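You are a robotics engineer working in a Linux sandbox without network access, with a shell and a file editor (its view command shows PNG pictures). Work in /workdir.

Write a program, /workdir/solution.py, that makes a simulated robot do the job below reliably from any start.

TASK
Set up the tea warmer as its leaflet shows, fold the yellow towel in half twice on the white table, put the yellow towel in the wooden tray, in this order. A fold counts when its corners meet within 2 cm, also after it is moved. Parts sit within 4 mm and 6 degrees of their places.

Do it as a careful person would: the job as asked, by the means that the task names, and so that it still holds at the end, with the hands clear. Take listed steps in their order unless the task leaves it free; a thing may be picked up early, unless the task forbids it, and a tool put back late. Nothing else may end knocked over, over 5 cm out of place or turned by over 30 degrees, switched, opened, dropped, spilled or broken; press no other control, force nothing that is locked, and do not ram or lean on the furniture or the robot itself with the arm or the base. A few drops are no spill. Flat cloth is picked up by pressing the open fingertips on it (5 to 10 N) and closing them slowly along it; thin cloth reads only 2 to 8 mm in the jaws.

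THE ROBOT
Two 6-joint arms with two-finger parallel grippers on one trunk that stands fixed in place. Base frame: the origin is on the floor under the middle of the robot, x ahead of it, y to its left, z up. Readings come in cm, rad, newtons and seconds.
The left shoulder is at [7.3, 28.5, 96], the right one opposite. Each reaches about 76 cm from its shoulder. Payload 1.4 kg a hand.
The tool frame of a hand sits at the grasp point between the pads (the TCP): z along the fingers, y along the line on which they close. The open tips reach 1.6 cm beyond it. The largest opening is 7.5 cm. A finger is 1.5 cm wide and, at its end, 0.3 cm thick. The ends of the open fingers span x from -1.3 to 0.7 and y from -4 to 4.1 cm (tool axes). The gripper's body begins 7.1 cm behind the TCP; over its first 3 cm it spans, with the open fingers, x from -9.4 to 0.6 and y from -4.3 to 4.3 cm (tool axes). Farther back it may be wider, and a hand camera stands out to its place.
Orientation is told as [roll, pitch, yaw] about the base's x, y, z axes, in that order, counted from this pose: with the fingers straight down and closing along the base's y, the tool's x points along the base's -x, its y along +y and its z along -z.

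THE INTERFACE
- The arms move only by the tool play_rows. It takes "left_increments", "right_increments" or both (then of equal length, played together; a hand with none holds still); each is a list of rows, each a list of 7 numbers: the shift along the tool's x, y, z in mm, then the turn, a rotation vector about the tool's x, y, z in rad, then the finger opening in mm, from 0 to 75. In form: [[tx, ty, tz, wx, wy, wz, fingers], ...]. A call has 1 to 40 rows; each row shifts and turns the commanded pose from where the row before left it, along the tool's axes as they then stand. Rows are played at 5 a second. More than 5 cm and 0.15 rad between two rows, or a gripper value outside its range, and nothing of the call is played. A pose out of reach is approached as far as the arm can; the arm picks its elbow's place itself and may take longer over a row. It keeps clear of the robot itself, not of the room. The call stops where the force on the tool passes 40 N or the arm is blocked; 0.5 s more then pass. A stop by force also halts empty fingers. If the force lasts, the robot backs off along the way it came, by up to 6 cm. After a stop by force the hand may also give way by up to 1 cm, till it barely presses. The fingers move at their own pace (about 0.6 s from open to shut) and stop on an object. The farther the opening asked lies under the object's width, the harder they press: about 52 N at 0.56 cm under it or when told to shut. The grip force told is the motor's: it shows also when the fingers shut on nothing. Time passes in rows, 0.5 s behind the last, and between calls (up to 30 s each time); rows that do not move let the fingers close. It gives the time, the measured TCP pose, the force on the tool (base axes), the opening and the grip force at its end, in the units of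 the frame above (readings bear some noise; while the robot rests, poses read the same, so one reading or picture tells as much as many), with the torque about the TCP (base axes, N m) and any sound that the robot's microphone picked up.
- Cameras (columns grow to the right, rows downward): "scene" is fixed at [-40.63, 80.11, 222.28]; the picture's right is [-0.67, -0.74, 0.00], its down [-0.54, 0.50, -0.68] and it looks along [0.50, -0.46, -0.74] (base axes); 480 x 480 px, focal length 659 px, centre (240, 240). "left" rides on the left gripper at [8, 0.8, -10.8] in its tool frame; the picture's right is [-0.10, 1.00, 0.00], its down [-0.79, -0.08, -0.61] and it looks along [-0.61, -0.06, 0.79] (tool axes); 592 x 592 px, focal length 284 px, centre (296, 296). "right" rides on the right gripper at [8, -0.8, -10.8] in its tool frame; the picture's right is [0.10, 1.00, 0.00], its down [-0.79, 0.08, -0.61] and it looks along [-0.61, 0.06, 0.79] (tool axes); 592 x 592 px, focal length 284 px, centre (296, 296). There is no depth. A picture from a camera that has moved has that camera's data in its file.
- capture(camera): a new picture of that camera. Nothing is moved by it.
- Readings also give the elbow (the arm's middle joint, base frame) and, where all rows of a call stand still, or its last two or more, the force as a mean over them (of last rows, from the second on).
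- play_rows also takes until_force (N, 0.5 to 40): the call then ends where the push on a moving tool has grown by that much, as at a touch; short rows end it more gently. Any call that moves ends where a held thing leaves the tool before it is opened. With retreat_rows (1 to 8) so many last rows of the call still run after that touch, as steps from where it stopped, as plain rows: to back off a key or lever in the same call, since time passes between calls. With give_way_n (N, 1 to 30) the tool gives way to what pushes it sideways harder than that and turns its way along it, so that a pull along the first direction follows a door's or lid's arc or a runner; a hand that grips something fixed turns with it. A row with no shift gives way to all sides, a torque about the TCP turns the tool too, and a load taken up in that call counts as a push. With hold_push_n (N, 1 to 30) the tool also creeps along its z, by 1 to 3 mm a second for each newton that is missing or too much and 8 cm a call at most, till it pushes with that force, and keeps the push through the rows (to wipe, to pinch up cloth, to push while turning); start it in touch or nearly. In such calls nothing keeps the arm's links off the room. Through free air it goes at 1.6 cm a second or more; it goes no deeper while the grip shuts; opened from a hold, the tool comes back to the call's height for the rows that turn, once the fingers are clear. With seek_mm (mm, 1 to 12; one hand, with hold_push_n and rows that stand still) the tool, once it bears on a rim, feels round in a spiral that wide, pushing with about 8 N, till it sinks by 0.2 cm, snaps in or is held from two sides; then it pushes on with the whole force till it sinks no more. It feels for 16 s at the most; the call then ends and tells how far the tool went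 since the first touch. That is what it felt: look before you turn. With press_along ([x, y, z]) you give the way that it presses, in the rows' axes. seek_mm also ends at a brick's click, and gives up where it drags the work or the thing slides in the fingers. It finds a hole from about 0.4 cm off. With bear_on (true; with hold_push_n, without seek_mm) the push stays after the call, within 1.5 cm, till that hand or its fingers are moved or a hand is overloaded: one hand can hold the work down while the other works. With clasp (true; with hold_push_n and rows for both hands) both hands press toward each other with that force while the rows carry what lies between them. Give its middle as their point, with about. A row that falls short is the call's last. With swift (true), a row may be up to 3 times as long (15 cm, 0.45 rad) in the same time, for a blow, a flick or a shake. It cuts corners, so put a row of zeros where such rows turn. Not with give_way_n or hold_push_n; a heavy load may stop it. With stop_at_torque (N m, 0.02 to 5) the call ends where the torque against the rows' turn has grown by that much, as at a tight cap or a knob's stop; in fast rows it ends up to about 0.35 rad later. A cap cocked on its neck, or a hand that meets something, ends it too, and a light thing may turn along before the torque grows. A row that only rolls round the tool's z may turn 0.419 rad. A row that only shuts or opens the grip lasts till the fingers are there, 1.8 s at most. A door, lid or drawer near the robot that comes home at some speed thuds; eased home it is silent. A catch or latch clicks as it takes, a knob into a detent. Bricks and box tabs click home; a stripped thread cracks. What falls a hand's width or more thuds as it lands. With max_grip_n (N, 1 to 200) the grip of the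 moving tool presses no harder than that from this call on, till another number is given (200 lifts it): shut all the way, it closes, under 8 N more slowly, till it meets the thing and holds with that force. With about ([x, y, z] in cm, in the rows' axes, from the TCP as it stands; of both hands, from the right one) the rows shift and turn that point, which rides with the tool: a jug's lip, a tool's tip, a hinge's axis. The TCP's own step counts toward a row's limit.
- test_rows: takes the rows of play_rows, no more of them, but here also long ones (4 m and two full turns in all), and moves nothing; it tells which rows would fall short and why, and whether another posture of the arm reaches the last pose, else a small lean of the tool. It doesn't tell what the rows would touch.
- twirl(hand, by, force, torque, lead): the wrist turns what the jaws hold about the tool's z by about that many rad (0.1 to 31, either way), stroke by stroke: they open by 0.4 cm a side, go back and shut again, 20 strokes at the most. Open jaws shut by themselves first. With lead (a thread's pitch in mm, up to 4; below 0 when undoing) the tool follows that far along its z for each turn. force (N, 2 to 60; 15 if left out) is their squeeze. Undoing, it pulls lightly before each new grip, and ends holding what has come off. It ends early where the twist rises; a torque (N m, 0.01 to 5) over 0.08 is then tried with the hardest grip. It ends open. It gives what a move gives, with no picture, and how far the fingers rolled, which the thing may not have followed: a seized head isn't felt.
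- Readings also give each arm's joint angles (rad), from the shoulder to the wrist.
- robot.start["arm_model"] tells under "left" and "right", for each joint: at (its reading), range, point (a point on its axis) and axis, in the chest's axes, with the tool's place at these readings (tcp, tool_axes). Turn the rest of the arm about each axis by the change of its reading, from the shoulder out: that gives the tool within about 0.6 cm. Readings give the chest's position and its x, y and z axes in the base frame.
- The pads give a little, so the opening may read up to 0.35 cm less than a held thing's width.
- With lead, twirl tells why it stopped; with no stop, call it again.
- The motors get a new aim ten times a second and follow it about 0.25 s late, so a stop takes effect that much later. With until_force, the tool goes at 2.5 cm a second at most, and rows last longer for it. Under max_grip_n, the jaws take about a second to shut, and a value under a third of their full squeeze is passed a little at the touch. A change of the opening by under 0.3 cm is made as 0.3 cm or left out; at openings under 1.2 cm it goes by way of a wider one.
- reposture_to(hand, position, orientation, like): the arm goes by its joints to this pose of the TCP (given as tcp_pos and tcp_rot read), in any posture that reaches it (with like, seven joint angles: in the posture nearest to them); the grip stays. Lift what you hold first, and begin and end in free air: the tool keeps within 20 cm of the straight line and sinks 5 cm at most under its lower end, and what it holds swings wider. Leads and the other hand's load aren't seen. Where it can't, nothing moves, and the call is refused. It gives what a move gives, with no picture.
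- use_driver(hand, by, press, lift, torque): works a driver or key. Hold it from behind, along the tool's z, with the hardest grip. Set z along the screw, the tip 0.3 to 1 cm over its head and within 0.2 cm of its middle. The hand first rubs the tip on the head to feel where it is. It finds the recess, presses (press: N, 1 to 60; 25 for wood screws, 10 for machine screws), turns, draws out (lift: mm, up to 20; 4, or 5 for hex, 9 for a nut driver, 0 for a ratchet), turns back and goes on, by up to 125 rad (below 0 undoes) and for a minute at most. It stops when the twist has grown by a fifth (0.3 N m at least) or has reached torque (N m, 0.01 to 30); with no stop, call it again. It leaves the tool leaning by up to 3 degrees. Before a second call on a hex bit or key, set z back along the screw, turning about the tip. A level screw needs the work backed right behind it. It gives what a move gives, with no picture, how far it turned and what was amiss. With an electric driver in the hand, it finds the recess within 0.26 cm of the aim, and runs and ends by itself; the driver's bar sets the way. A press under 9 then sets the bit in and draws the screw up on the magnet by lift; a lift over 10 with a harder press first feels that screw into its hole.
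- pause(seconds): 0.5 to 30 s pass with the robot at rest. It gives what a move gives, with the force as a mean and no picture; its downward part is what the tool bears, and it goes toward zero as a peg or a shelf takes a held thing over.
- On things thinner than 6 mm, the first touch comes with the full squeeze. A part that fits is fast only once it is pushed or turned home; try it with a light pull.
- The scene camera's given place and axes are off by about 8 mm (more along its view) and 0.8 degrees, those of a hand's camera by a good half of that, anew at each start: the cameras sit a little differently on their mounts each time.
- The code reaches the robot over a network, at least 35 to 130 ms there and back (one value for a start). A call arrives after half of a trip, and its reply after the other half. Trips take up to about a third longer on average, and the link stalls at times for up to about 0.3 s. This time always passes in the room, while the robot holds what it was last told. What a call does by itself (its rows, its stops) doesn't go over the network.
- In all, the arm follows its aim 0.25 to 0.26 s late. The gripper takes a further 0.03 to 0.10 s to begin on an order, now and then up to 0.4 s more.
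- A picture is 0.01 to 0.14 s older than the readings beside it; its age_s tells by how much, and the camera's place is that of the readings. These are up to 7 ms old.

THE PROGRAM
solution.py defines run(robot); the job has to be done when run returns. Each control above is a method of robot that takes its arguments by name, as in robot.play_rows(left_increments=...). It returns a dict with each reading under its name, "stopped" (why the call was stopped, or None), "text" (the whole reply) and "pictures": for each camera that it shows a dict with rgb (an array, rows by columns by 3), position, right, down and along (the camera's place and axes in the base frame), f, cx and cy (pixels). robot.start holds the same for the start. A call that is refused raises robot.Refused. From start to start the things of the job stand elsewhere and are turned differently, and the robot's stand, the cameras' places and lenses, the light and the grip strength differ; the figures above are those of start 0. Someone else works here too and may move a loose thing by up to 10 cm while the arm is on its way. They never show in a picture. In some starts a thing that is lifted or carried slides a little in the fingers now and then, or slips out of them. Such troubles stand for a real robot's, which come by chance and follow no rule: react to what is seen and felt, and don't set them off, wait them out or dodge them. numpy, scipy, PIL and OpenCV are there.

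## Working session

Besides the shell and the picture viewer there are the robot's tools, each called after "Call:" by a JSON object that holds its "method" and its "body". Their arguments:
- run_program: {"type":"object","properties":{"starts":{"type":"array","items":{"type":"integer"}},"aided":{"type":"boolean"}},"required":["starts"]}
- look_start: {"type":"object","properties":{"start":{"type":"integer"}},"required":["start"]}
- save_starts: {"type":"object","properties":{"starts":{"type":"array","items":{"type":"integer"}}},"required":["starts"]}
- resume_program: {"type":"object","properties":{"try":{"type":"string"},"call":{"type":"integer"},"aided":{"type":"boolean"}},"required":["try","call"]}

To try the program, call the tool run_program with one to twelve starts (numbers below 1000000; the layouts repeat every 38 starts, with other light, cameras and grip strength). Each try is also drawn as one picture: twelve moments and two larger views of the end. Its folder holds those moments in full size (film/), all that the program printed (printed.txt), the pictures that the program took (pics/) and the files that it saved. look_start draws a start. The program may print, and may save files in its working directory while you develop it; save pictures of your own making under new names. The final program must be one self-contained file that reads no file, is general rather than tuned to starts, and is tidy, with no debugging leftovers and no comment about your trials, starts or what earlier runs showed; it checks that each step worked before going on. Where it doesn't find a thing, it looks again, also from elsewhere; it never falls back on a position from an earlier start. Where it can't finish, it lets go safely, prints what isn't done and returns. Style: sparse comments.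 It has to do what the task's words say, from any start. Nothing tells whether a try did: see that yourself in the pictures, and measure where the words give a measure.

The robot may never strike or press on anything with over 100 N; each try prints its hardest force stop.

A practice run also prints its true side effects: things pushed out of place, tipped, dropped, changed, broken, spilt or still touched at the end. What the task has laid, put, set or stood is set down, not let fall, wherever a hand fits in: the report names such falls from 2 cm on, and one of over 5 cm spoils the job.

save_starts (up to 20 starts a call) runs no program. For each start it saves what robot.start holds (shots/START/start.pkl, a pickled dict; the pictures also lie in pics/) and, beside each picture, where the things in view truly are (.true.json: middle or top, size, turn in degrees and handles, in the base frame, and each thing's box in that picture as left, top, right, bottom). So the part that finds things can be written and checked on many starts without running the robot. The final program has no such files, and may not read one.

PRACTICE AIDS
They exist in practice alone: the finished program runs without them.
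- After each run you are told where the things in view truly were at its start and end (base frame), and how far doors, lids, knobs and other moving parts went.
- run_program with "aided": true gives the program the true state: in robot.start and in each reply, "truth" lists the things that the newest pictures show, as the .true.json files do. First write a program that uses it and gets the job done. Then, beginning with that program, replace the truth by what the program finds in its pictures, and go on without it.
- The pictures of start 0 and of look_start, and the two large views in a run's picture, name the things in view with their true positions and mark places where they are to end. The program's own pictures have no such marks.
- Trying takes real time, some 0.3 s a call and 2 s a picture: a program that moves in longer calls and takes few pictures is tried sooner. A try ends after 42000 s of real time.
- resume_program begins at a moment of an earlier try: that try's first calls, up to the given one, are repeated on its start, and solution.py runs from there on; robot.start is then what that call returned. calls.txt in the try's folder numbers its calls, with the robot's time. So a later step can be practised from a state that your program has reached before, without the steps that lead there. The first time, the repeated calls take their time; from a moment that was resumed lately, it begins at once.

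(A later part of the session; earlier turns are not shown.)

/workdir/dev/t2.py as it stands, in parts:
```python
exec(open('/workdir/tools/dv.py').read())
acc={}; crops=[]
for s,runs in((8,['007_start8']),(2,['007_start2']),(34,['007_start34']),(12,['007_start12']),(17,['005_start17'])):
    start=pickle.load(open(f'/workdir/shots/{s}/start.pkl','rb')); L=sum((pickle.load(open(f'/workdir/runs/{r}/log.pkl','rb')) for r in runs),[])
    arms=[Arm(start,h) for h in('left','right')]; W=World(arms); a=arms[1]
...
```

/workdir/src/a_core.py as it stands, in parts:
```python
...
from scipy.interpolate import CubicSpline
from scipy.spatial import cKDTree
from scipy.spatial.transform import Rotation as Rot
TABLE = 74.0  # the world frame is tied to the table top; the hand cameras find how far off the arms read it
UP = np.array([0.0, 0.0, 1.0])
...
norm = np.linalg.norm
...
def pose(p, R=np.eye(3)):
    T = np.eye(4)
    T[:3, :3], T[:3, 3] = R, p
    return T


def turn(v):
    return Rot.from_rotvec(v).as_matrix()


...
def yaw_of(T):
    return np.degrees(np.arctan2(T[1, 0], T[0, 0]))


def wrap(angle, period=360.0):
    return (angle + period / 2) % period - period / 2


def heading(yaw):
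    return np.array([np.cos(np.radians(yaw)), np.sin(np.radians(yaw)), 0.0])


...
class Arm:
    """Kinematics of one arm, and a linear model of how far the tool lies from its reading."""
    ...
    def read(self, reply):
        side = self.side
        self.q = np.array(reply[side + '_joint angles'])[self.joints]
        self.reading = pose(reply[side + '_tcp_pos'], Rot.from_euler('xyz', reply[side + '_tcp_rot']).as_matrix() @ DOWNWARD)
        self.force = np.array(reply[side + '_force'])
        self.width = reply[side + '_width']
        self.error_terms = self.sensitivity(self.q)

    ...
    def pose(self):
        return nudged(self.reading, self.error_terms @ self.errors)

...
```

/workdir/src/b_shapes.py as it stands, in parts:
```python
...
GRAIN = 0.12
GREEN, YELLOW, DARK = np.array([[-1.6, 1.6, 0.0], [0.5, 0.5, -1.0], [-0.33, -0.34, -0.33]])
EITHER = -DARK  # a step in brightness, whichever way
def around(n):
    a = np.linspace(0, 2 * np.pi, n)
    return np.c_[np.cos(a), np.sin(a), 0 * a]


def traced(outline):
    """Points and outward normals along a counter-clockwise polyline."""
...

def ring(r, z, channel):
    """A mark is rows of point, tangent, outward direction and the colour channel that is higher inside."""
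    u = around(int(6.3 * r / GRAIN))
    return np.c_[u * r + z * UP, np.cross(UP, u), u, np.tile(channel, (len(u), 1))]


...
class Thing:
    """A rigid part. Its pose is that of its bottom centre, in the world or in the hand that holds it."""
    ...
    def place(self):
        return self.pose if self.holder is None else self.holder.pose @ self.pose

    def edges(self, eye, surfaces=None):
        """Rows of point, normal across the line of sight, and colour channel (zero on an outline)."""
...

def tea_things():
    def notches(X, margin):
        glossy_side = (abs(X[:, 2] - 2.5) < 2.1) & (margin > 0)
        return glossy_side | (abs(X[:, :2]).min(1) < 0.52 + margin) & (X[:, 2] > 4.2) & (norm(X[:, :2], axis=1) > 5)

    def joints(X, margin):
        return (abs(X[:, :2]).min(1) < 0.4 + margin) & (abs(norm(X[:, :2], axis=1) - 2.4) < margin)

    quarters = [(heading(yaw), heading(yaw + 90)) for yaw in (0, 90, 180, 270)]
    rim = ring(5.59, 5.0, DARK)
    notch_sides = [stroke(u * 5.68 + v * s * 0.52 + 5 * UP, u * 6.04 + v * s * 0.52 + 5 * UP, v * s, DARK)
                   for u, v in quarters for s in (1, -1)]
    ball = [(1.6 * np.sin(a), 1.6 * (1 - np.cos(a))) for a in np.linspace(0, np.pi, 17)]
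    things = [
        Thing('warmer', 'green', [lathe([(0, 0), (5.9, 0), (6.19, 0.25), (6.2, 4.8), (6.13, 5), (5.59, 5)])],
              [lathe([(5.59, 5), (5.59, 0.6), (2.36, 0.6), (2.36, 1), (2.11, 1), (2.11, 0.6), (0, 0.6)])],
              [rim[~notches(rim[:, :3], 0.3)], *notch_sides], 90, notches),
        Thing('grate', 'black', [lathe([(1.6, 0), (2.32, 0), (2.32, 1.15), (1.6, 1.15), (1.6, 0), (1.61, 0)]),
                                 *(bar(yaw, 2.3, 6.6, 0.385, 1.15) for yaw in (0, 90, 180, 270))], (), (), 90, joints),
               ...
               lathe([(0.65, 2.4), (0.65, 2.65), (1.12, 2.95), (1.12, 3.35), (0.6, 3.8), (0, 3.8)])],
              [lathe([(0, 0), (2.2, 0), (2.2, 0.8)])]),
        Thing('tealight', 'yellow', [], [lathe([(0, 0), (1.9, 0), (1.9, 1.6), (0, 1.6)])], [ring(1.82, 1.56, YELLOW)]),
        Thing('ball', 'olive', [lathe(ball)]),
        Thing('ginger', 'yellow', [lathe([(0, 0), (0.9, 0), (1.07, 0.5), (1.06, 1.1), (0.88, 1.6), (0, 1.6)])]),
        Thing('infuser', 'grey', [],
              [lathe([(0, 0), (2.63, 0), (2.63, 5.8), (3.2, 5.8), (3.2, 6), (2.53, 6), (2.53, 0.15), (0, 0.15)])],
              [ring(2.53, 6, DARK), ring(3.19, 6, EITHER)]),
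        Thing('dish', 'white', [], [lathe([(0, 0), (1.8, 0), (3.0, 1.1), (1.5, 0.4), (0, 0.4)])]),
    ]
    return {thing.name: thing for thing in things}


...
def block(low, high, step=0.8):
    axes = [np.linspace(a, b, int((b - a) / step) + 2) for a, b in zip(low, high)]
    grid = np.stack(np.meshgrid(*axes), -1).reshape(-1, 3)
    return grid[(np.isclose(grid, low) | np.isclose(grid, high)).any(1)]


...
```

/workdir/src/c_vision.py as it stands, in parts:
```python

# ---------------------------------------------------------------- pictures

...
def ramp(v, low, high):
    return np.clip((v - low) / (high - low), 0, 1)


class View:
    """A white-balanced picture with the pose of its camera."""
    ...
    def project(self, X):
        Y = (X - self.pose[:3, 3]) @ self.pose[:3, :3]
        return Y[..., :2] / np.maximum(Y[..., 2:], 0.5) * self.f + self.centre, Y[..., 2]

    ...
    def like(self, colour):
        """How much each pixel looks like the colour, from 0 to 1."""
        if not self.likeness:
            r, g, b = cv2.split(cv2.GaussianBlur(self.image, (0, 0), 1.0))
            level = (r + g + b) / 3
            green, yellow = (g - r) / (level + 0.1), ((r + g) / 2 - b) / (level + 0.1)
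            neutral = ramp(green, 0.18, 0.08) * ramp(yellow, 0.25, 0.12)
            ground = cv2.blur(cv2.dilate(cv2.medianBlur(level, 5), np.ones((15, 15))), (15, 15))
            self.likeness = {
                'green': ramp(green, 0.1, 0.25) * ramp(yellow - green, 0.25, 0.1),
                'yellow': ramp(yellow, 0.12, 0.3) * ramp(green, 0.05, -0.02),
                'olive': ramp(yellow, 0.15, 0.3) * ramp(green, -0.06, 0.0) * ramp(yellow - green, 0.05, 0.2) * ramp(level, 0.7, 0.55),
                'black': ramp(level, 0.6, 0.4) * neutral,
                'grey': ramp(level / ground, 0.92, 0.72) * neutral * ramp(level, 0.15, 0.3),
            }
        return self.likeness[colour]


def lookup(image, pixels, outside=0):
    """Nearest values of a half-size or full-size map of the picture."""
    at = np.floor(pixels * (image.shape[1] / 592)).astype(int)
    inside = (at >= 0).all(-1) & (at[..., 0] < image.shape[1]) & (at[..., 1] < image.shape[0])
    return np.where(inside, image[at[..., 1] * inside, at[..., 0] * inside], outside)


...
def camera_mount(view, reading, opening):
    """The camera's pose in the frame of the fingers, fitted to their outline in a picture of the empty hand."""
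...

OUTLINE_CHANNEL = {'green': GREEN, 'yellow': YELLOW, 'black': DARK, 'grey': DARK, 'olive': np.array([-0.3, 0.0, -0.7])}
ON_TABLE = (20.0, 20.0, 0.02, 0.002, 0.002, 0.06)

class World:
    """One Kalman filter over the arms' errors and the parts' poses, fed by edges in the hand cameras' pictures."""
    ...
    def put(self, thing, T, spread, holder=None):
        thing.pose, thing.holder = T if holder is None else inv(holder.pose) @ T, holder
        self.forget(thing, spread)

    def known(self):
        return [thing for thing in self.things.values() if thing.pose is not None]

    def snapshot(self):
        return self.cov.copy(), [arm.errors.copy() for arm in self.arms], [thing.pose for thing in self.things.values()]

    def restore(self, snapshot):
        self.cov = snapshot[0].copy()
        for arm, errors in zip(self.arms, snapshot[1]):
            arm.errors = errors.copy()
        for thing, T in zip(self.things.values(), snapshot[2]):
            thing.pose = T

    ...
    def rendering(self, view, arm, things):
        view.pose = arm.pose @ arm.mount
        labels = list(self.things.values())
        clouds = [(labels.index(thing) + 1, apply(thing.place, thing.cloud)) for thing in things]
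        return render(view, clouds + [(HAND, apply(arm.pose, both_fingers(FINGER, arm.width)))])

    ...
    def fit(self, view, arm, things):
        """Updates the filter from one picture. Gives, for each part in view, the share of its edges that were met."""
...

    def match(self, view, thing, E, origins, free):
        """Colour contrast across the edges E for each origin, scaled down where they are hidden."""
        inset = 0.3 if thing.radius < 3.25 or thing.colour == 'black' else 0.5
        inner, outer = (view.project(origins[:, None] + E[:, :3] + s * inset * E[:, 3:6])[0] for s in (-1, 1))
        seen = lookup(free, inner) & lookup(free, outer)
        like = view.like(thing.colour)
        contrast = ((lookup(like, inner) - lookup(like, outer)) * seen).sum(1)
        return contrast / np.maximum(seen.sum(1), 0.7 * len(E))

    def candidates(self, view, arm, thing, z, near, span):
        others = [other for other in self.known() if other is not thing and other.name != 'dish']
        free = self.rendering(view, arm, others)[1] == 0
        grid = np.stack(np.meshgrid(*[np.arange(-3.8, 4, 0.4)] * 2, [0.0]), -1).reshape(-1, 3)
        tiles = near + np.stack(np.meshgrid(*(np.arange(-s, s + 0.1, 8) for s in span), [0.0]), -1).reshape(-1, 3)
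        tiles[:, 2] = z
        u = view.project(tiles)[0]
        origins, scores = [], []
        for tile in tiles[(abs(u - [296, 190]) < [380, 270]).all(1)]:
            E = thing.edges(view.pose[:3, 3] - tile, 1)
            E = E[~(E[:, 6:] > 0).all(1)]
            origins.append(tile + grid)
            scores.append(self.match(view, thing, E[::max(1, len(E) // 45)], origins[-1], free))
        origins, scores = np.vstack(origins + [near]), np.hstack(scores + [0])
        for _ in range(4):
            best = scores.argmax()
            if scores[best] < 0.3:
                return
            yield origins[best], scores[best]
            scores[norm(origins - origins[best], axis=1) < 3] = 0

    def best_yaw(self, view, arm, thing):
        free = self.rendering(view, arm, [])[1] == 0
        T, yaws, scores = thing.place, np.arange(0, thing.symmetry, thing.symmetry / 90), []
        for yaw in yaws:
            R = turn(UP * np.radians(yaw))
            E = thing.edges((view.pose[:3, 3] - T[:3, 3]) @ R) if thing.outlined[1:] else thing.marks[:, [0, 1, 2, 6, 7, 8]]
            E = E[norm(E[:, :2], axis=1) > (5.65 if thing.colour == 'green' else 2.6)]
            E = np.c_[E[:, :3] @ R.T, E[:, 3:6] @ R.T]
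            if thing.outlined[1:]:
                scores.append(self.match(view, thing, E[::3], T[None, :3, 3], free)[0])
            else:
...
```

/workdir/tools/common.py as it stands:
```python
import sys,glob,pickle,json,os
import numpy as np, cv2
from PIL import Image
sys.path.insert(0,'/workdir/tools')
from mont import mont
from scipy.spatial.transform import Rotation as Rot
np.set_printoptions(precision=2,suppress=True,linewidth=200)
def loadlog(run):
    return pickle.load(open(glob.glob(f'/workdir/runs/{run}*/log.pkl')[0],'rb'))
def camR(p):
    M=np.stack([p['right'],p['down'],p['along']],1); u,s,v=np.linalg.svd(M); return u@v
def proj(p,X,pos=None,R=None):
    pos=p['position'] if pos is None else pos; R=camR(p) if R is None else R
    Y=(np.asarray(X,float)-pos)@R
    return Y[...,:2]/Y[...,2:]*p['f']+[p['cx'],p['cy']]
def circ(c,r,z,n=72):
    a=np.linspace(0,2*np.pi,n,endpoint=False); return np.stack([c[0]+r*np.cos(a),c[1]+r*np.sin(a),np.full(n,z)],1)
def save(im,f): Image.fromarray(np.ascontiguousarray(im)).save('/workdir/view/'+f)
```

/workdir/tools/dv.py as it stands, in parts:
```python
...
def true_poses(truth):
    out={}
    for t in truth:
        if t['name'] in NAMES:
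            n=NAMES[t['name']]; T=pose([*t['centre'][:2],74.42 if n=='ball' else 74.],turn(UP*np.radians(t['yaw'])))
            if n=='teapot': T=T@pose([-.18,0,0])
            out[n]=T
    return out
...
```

View /workdir/view/m.png

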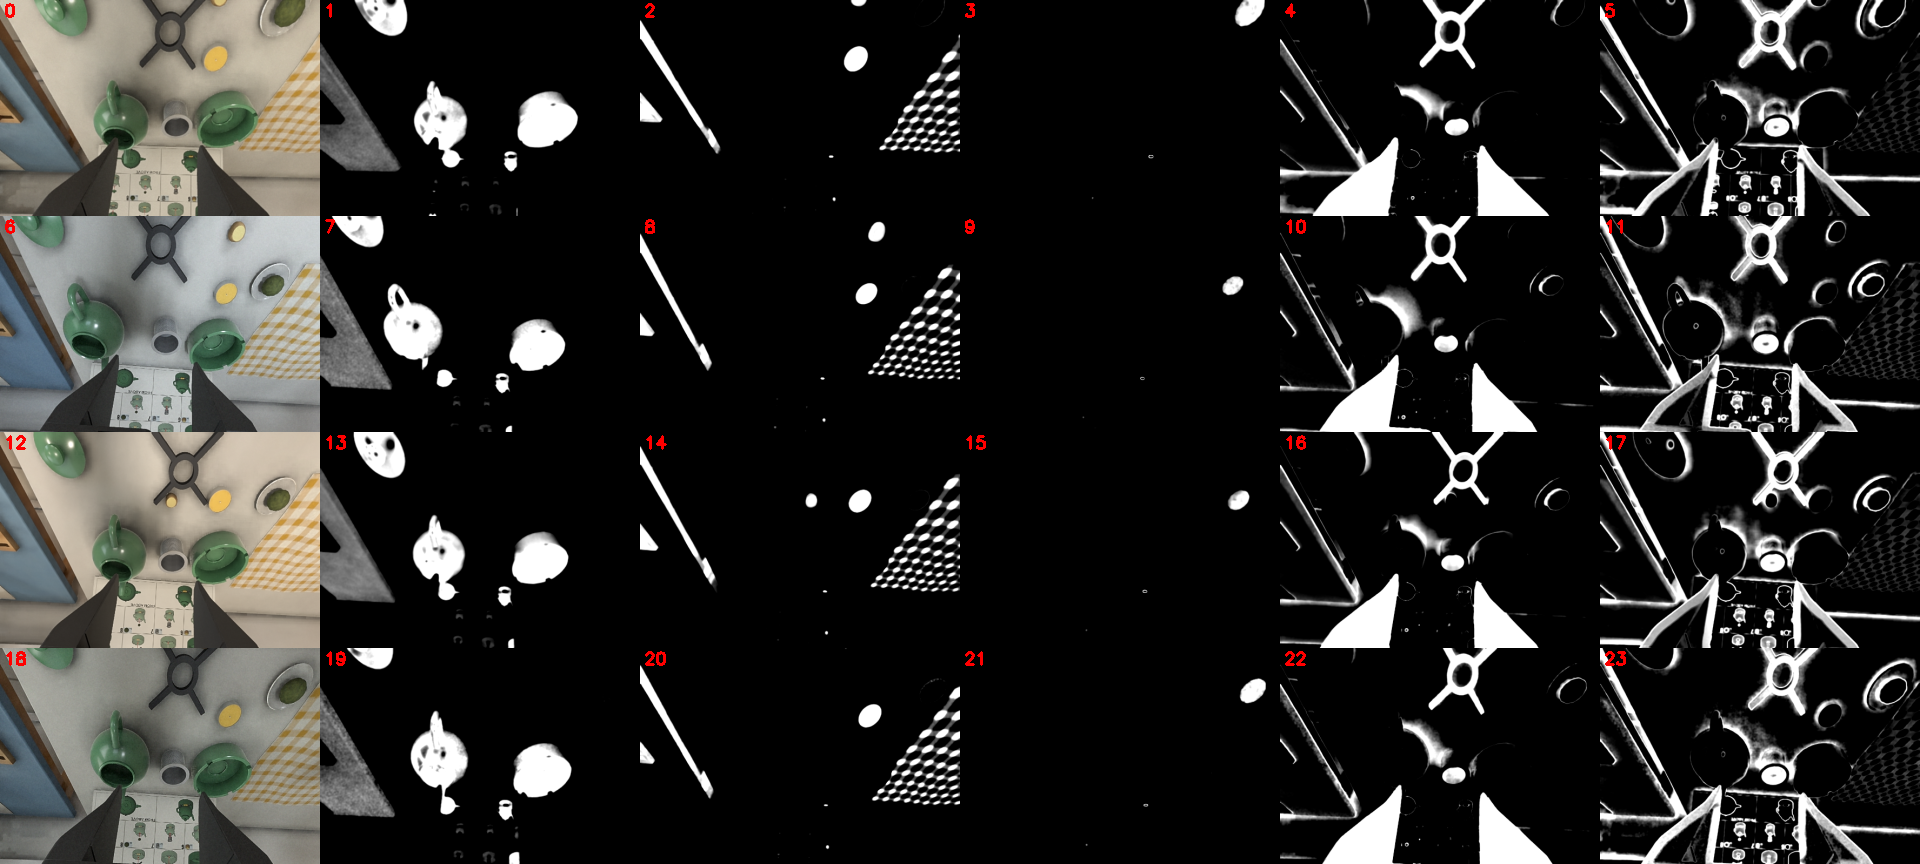

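```bash
cd /workdir; python - <<'E'
p='/workdir/src/b_shapes.py'; s=open(p).read()
s=s.replace("5 * UP, v * s, DARK)","5 * UP, v * s, EITHER)")
s=s.replace("""def ring(r, z, channel):""","""def tray_wall(yaw, distance, half):
    points, normals = traced([(-0.6, 0), (0, 0), (0, 2.5), (-0.6, 2.5), (-0.6, 0.5)])
    along = np.arange(-half, half, GRAIN)[:, None, None] * heading(yaw + 90) + distance * heading(yaw)
    points, normals = (v[:, :1] * heading(yaw) + v[:, 1:] * UP for v in (points, normals))
    return points + along, normals + 0 * along


def ring(r, z, channel):""")
s=s.replace("def tea_things():","def all_things():")
s=s.replace("""        Thing('dish',""","""        Thing('tray', 'brown', [tray_wall(yaw, *sizes) for yaw, sizes in zip((0, 90, 180, 270), [(13.5, 10.5), (10.5, 13.5)] * 2)],
              [(block((-13, -10, 0.5), (13, 10, 0.5), 0.15), None)], (), 180, tray_corners),
        Thing('dish',""")
s=s.replace("""    quarters = [""","""    def tray_corners(X, margin):
        return (abs(X[:, :2]) > np.array([13.5, 10.5]) - 6 * margin).all(1)

    quarters = [""")
open(p,'w').write(s)
p='/workdir/src/c_vision.py'; s=open(p).read()
s=s.replace("tea_things()","all_things()")
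s=s.replace("""'olive': np.array([-0.3, 0.0, -0.7])}""","""'olive': np.array([-0.3, 0.0, -0.7]),
                   'brown': np.array([0.4, -0.5, -0.5])}""")
s=s.replace("""                'black': ramp(""","""                'brown': ramp(-green, 0.2, 0.35) * ramp(level, 0.75, 0.6),
                'table': ramp(np.hypot(green, yellow), 0.11, 0.07) * ramp(level, 0.25, 0.4),
                'black': ramp(""")
i=s.index("    def match(self")
s=s[:i]+'''    def match(self, view, thing, E, origins, free):
        """Colour contrast across the edges E for each origin, scaled down where they are hidden."""
        inset = 0.3 if thing.radius < 3.25 or thing.colour == 'black' else 0.5
        inner, outer = (view.project(origins[:, None] + E[:, :3] + s * inset * E[:, 3:6])[0] for s in (-1, 1))
        seen = lookup(free, inner) & lookup(free, outer)
        like = view.like(thing.colour)
        contrast = ((lookup(like, inner) - lookup(like, outer)) * seen).sum(1)
        score = contrast / np.maximum(seen.sum(1), 0.75 * len(E))
        if thing.colour == 'yellow':
            halo = view.project(origins[:, None] + around(17) * (thing.radius + 1.3) + UP)[0]
            seen = lookup(free, halo)
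            score *= ramp((lookup(view.like('table'), halo) * seen).sum(1) / np.maximum(seen.sum(1), 1), 0.35, 0.65)
        return score

    def candidates(self, view, arm, thing, z, low, high):
        others = [other for other in self.known() if other is not thing and other.name != 'dish']
        free = self.rendering(view, arm, others)[1] == 0
        grid = np.stack(np.meshgrid(*[np.arange(-3.8, 4, 0.4)] * 2, [0.0]), -1).reshape(-1, 3)
        tiles = np.stack(np.meshgrid(*(np.arange(a + 4, b + 3.9, 8) for a, b in zip(low, high)), [z]), -1).reshape(-1, 3)
        origins, scores = [tiles[:1]], [0]
        for tile in tiles[(abs(view.project(tiles)[0] - [296, 190]) < [380, 270]).all(1)]:
            E = thing.edges(view.pose[:3, 3] - tile, 1 if thing.symmetry in (90, 360) else None)
            E = E[~E[:, 6:].any(1)] if thing.outlined else E[~(E[:, 6:] > 0).all(1)]
            E = E[outermost(E, view.pose[:3, 3] - tile)] if thing.colour != 'black' else E
            origins.append(tile + grid)
            scores.append(self.match(view, thing, E[::max(1, len(E) // 45)], origins[-1], free))
        origins, scores = np.vstack(origins), np.hstack(scores) * 1.0
        scores *= ((origins[:, :2] > low) & (origins[:, :2] < high)).all(1)
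        for _ in range(3):
            best = scores.argmax()
            if scores[best] < 0.45:
                return
            yield origins[best], scores[best]
            scores[norm(origins - origins[best], axis=1) < 3] = 0

    def scan_yaw(self, view, arm, thing):
        """Turns a part about its axis to where its notches, arms or handle show best."""
        free = self.rendering(view, arm, [])[1] == 0
        origin = thing.place[:3, 3]
        if thing.name == 'warmer':
            u = view.project(origin + around(721)[:-1, None] * np.linspace(5.72, 6.0, 4)[:, None] + 5 * UP)[0]
            at = (u - 0.5).astype(np.float32)
            rim = np.log(cv2.remap(view.image, at[..., 0], at[..., 1], cv2.INTER_LINEAR).mean(1) + 0.05)
            seen = ndimage.minimum_filter1d(lookup(free, u).all(1), 21, mode='wrap')
            odd = ramp(norm(rim - ndimage.median_filter(rim, (61, 1), mode='wrap'), axis=1), 0.05, 0.25) * seen
            window = 1.5 * (abs(np.arange(-30, 31)) <= 10) - 0.5
            scores = ndimage.convolve1d(odd, window / 42, mode='wrap').reshape(4, -1).sum(0)
            yaws = np.arange(180) / 2
        else:
            yaws, scores = np.arange(0, thing.symmetry, thing.symmetry / 90), []
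            for yaw in yaws:
                R = turn(UP * np.radians(yaw))
                E = thing.edges((view.pose[:3, 3] - origin) @ R)
                E = E[norm(E[:, :2], axis=1) > (2.6 if thing.name == 'grate' else 6.0)][::3]
                scores.append(self.match(view, thing, np.c_[E[:, :3] @ R.T, E[:, 3:6] @ R.T], origin[None], free)[0])
        return yaws[np.argmax(scores)], np.max(scores)

    def find(self, view, arm, thing, low, high, z=TABLE, needed=0.55):
        """Searches a rectangle for a part standing at height z and takes the best fit into the filter."""
        thing.pose, thing.holder = None, None
        before, best = self.snapshot(), (needed, None)
        for origin, score in list(self.candidates(view, arm, thing, z, low, high)):
            if score < best[0]:
                break
            self.restore(before)
            self.put(thing, pose(origin), ON_TABLE)
            if thing.symmetry:
                if thing.colour == 'green':
                    self.fit(view, arm, self.known())
                origin = thing.pose[:3, 3]
                yaw = self.scan_yaw(view, arm, thing)[0] if thing.name != 'tray' else 0.0
                self.restore(before)
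                self.put(thing, pose(origin, turn(UP * np.radians(yaw))), ON_TABLE)
            met = self.fit(view, arm, self.known())
            log('     cand', thing.name, origin, round(score, 2), {t.name: round(float(m), 2) for t, m in met.items()})
            if met.get(thing, 0) * score > best[0]:
                best = met[thing] * score, self.snapshot()
        self.restore(best[1] or before)
        return best[1] is not None


def outermost(E, eye):
    """Which edges lie on the hull of the whole figure."""
    rays = E[:, :3] - eye
    rays = rays[:, :2] / rays[:, 2:]
    sides = ConvexHull(rays).equations
    return (rays @ sides[:, :2].T + sides[:, 2]).max(1) > -0.15 / eye[2]
'''
s=s.replace("ON_TABLE = (20.0, 20.0, 0.02, 0.002, 0.002, 0.06)","ON_TABLE = (0.5, 0.5, 0.02, 0.002, 0.002, 0.04)")
open(p,'w').write(s)
E
sed -i 's/^from scipy.spatial import cKDTree$/from scipy.spatial import ConvexHull, cKDTree/' src/a_core.py
cat > dev/t3.py <<'E'
exec(open('/workdir/tools/dv.py').read())
def log(*a): pass
for s,run,ks in((8,'007_start8',(1,15,2,9)),(2,'007_start2',(1,15,2,9)),(34,'007_start34',(1,15,2,9)),(12,'007_start12',(1,15,2,9))):
  for k in ks:
    start=pickle.load(open(f'/workdir/shots/{s}/start.pkl','rb')); L=pickle.load(open(f'/workdir/runs/{run}/log.pkl','rb'))
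    arms=[Arm(start,h) for h in('left','right')]; W=World(arms); a=arms[1]
    v=View(start['pictures']['right'],None); a.mount,q=camera_mount(v,a.reading,a.width); a.white=v.white
    c,r,l=L[k]; a.read(l); v=View(r['pictures'][c],a.white); TP=true_poses(r['truth']); out=[]; t=time.time()
    for n,th in W.things.items():
        if n in('dish','tray'): continue
        z=74.42 if n=='ball' else 74
        C=' '.join(f"{sc:.2f}{'' if n in TP and norm(o-TP[n][:3,3])<3.1 else '!'}" for o,sc in W.candidates(v,a,th,z,(18,-76),(74,10)))
        ok=W.find(v,a,th,(18,-76),(74,10),z)
        out.append(f"{n[:5]} {C} "+(('OK' if n in TP and norm(th.pose[:2,3]-TP[n][:2,3])<3 else 'FALSE')+(f" y{wrap(yaw_of(th.pose)-yaw_of(TP[n]),th.symmetry):.0f}" if th.symmetry else '') if ok else '-'))
    print(s,k,round(time.time()-t),' | '.join(out))
E
python dev/t3.py
```

```text
8 1 6 warme 0.50 - | grate 0.70 OK y3 | teapo 0.71 0.68! OK y3 | lid 0.71 OK | teali 0.99 OK | ball 0.71 OK | ginge 0.48 - | infus 0.90 0.48! OK
8 15 4 warme 0.56 - | grate  - | teapo 0.59 0.51! - | lid 0.81 0.59! 0.50! OK | teali 1.00 OK | ball  - | ginge  - | infus 0.83 0.52! OK
8 2 4 warme 0.49 - | grate  - | teapo 0.74! 0.63 - | lid 0.67! - | teali  - | ball  - | ginge  - | infus 0.87 -
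8 9 3 warme 0.68 OK y0 | grate  - | teapo  - | lid  - | teali  - | ball  - | ginge 0.49! 0.48! 0.47! - | infus 0.97 OK
2 1 7 warme 0.64 0.63! OK y-4 | grate 0.75 OK y-4 | teapo 0.74 OK y-3 | lid 0.77! 0.68 0.57! OK | teali 0.94 OK | ball 0.72 OK | ginge 0.99 0.48! OK | infus 0.92 0.48! OK
2 15 6 warme 0.70 0.64! OK y-3 | grate  - | teapo 0.81 OK y-4 | lid 0.58! - | teali 1.00 OK | ball 0.81 OK | ginge 0.50! - | infus 0.74 0.60! OK
2 2 4 warme 0.62 0.51! OK y-3 | grate  - | teapo 0.85 OK y-3 | lid 0.85! 0.45! - | teali  - | ball  - | ginge 0.53! 0.50! 0.49! - | infus 0.76 OK
2 9 3 warme 0.84 OK y-0 | grate  - | teapo  - | lid 0.56! 0.56! - | teali  - | ball  - | ginge 0.60! 0.55! 0.50! - | infus 0.95 OK
34 1 5 warme 0.52 - | grate 0.82 0.53! OK y0 | teapo 0.81 0.61! OK y-0 | lid 0.91 OK | teali 1.00 OK | ball 0.70 OK | ginge 0.96 0.47! OK | infus 0.96 0.54! OK
34 15 3 warme 0.80 0.46! OK y-2 | grate  - | teapo 0.55 - | lid 0.50! 0.46! - | teali  - | ball  - | ginge 0.65! 0.58! 0.56! - | infus 0.98 OK
34 2 4 warme 0.56 - | grate  - | teapo 0.74! 0.70 OK y179 | lid 0.60! - | teali  - | ball  - | ginge 0.47! - | infus 0.77 OK
34 9 3 warme 0.64 OK y-2 | grate  - | teapo 0.55 - | lid  - | teali  - | ball  - | ginge 0.54! 0.52! 0.51! - | infus 0.96 OK
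12 1 7 warme 0.66 OK y-1 | grate 0.66 OK y-1 | teapo 0.77 OK y-1 | lid 0.67! 0.55! 0.47! - | teali 1.00 OK | ball 0.89 OK | ginge 0.52! 0.46! - | infus 1.00 OK
12 15 7 warme 0.66 0.55! OK y-0 | grate  - | teapo 0.74 OK y1 | lid 0.71! 0.60! - | teali 1.00 OK | ball  - | ginge 0.53! - | infus 0.91 OK
12 2 6 warme 0.63 0.53! OK y-1 | grate  - | teapo 0.82 OK y177 | lid 0.90! 0.45! - | teali  - | ball  - | ginge 0.47! 0.46! - | infus 0.84 0.49! 0.47! OK
12 9 4 warme 0.89 OK y-2 | grate  - | teapo  - | lid 0.58! 0.56! - | teali  - | ball  - | ginge 0.58! 0.53! 0.49! - | infus 1.00 OK
```

```bash
cd /workdir; ls src; python - <<'E'
p='/workdir/src/c_vision.py'; s=open(p).read()
s=s.replace("""        inset = 0.3 if thing.radius < 3.25 or thing.colour == 'black' else 0.5
        inner, outer = (view.project(origins[:, None] + E[:, :3] + s * inset * E[:, 3:6])[0] for s in (-1, 1))
""","""        steps = (-0.9, 0.5) if thing.colour in ('green', 'brown') and len(origins) > 1 else (-0.3, 0.3)
        inner, outer = (view.project(origins[:, None] + E[:, :3] + s * E[:, 3:6])[0] for s in steps)
""")
s=s.replace("'green': ramp(green, 0.1, 0.25)","'green': ramp(green, 0.08, 0.2)")
s=s.replace("""            if met.get(thing, 0) * score > best[0]:
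                best = met[thing] * score, self.snapshot()""","""            if met.get(thing, 0) ** 2 * score > best[0]:
                best = met[thing] ** 2 * score, self.snapshot()""").replace("needed=0.55","needed=0.42")
open(p,'w').write(s)
E
python dev/t3.py | cut -c1-230; sed -n '/^class Arm/,$p' src/a_core.py | head -50
```

```text
a_core.py
b_shapes.py
c_vision.py
8 1 5 warme 0.86 0.71! OK y2 | grate 0.73 0.46! OK y2 | teapo 0.92 OK y2 | lid 0.84 OK | teali 1.00 OK | ball 0.72 OK | ginge 0.48 0.47! - | infus 0.94 OK
8 15 4 warme 0.91 0.53! OK y4 | grate  - | teapo 0.87 0.45! OK y3 | lid 0.96 0.59! OK | teali 1.00 OK | ball  - | ginge  - | infus 0.85 OK
8 2 3 warme 0.80 0.58! OK y6 | grate  - | teapo 0.90 OK y6 | lid 0.50! - | teali  - | ball  - | ginge  - | infus 0.90 OK
8 9 3 warme 0.96 0.53! OK y-0 | grate  - | teapo 0.48 - | lid 0.47! - | teali  - | ball  - | ginge 0.56! 0.52! 0.52! - | infus 0.96 OK
2 1 6 warme 0.86! 0.86 OK y-3 | grate 0.74 OK y-4 | teapo 0.89 OK y-4 | lid 0.84! 0.77! 0.76 OK | teali 1.00 OK | ball 0.69 OK | ginge 1.00 0.46! OK | infus 0.89 0.52! OK
2 15 5 warme 0.90 0.74! OK y-2 | grate  - | teapo 0.93 OK y-2 | lid 0.73! 0.53! - | teali 1.00 OK | ball 0.79 OK | ginge 0.49! - | infus 0.75 OK
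2 2 5 warme 0.91! 0.88 OK y-3 | grate  - | teapo 0.97 OK y-3 | lid 0.95! 0.61! 0.55! - | teali  - | ball  - | ginge 0.52! 0.50! - | infus 0.78 OK
2 9 3 warme 0.99 OK y-2 | grate  - | teapo  - | lid 0.83! 0.79! 0.48! - | teali  - | ball  - | ginge 0.59! 0.58! 0.48! - | infus 0.93 OK
34 1 5 warme 0.83 0.70! OK y-0 | grate 0.85 OK y0 | teapo 0.92 OK y-0 | lid 0.93 OK | teali 1.00 OK | ball 0.75 OK | ginge 0.96 0.49! OK | infus 0.96 0.53! OK
34 15 3 warme 0.95 0.52! OK y-2 | grate  - | teapo 0.61 - | lid 0.55! 0.46! - | teali  - | ball  - | ginge 0.65! 0.58! 0.56! - | infus 0.98 OK
34 2 4 warme 0.81 0.70! OK y-0 | grate  - | teapo 0.93 OK y-0 | lid 0.48! 0.46! - | teali  - | ball  - | ginge  - | infus 0.82 0.50! OK
34 9 3 warme 0.94 0.53! OK y-2 | grate  - | teapo  - | lid 0.60! 0.49! 0.48! - | teali  - | ball  - | ginge 0.60! 0.54! 0.49! - | infus 0.96 OK
12 1 8 warme 0.90 0.81! OK y-0 | grate 0.71 OK y-0 | teapo 0.94 OK y-1 | lid 0.77! 0.71! 0.61! - | teali 1.00 OK | ball 0.84 OK | ginge 0.51! - | infus 1.00 OK
12 15 7 warme 0.91 0.77! OK y-2 | grate  - | teapo 0.84 0.47! OK y-1 | lid 0.88! 0.68! 0.46! - | teali 0.96 OK | ball  - | ginge 0.50! - | infus 0.93 OK
12 2 6 warme 0.87 0.80! OK y-1 | grate  - | teapo 0.97 OK y-0 | lid 0.97! 0.62! 0.55! - | teali  - | ball  - | ginge 0.46! - | infus 0.86 0.51! 0.47! OK
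12 9 5 warme 0.95 OK y-2 | grate  - | teapo  - | lid 0.82! 0.77! 0.51! - | teali  - | ball  - | ginge 0.53! 0.47! 0.47! - | infus 0.98 0.52 OK
class Arm:
    """Kinematics of one arm, and a linear model of how far the tool lies from its reading."""

    MASSES = (1.0, 0.8, 0.4, 0.75)
    # Spread of: tool offset, joint offsets, joint sag per N m, base height, and what is left over at a posture.
    SPREAD = np.r_[[0.25] * 3, np.radians([1.5, 1.5, 3.0]), np.radians([1.0, 1.5, 1.5, 1.5, 1.5, 3.0]),
                   np.radians([0.01, 0.2, 0.3, 0.7, 1.5, 1.5]), 0.7, [0.1] * 3, np.radians([0.3] * 3)]

    def __init__(self, start, side):
        model = start['arm_model'][side]
        self.side = side
        self.sign = 1.0 if side == 'left' else -1.0
        self.joints = [j for j, (low, high) in enumerate(model['range']) if high > low]
        chest = pose(start['chest position'], np.array(start['chest axes']).T)
        self.at = np.array(model['at'])[self.joints]
        self.low, self.high = np.array(model['range'])[self.joints].T
        self.axes = unit(np.array(model['axis'])[self.joints]) @ chest[:3, :3].T
        self.points = apply(chest, np.array(model['point'])[self.joints])
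        self.tool = chest @ pose(model['tcp'], turn(turn_of(np.array(model['tool_axes']).T)))
        self.opening = 7.5
        self.load = 0.0
        self.errors = np.zeros(len(self.SPREAD))
        self.mount = self.white = None
        self.read(start)

    def read(self, reply):
        side = self.side
        self.q = np.array(reply[side + '_joint angles'])[self.joints]
        self.reading = pose(reply[side + '_tcp_pos'], Rot.from_euler('xyz', reply[side + '_tcp_rot']).as_matrix() @ DOWNWARD)
        self.force = np.array(reply[side + '_force'])
        self.width = reply[side + '_width']
        self.error_terms = self.sensitivity(self.q)

    @property
    def pose(self):
        return nudged(self.reading, self.error_terms @ self.errors)

    def forward(self, q):
        n = len(q)
        R, t = np.tile(np.eye(3), (n, 1, 1)), np.zeros((n, 3))
        axes, points = np.zeros((n, 6, 3)), np.zeros((n, 6, 3))
        for j, (a, p) in enumerate(zip(self.axes, self.points)):
            axes[:, j], points[:, j] = R @ a, R @ p + t
            R = R @ turn(np.outer(q[:, j] - self.at[j], a))
            t = points[:, j] - R @ p
        tcp = R @ self.tool[:3, 3] + t
        jacobian = np.concatenate([np.cross(axes, tcp[:, None] - points), axes], 2).transpose(0, 2, 1)
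        return tcp, R @ self.tool[:3, :3], jacobian, axes, points

    def inverse(self, poses):
```

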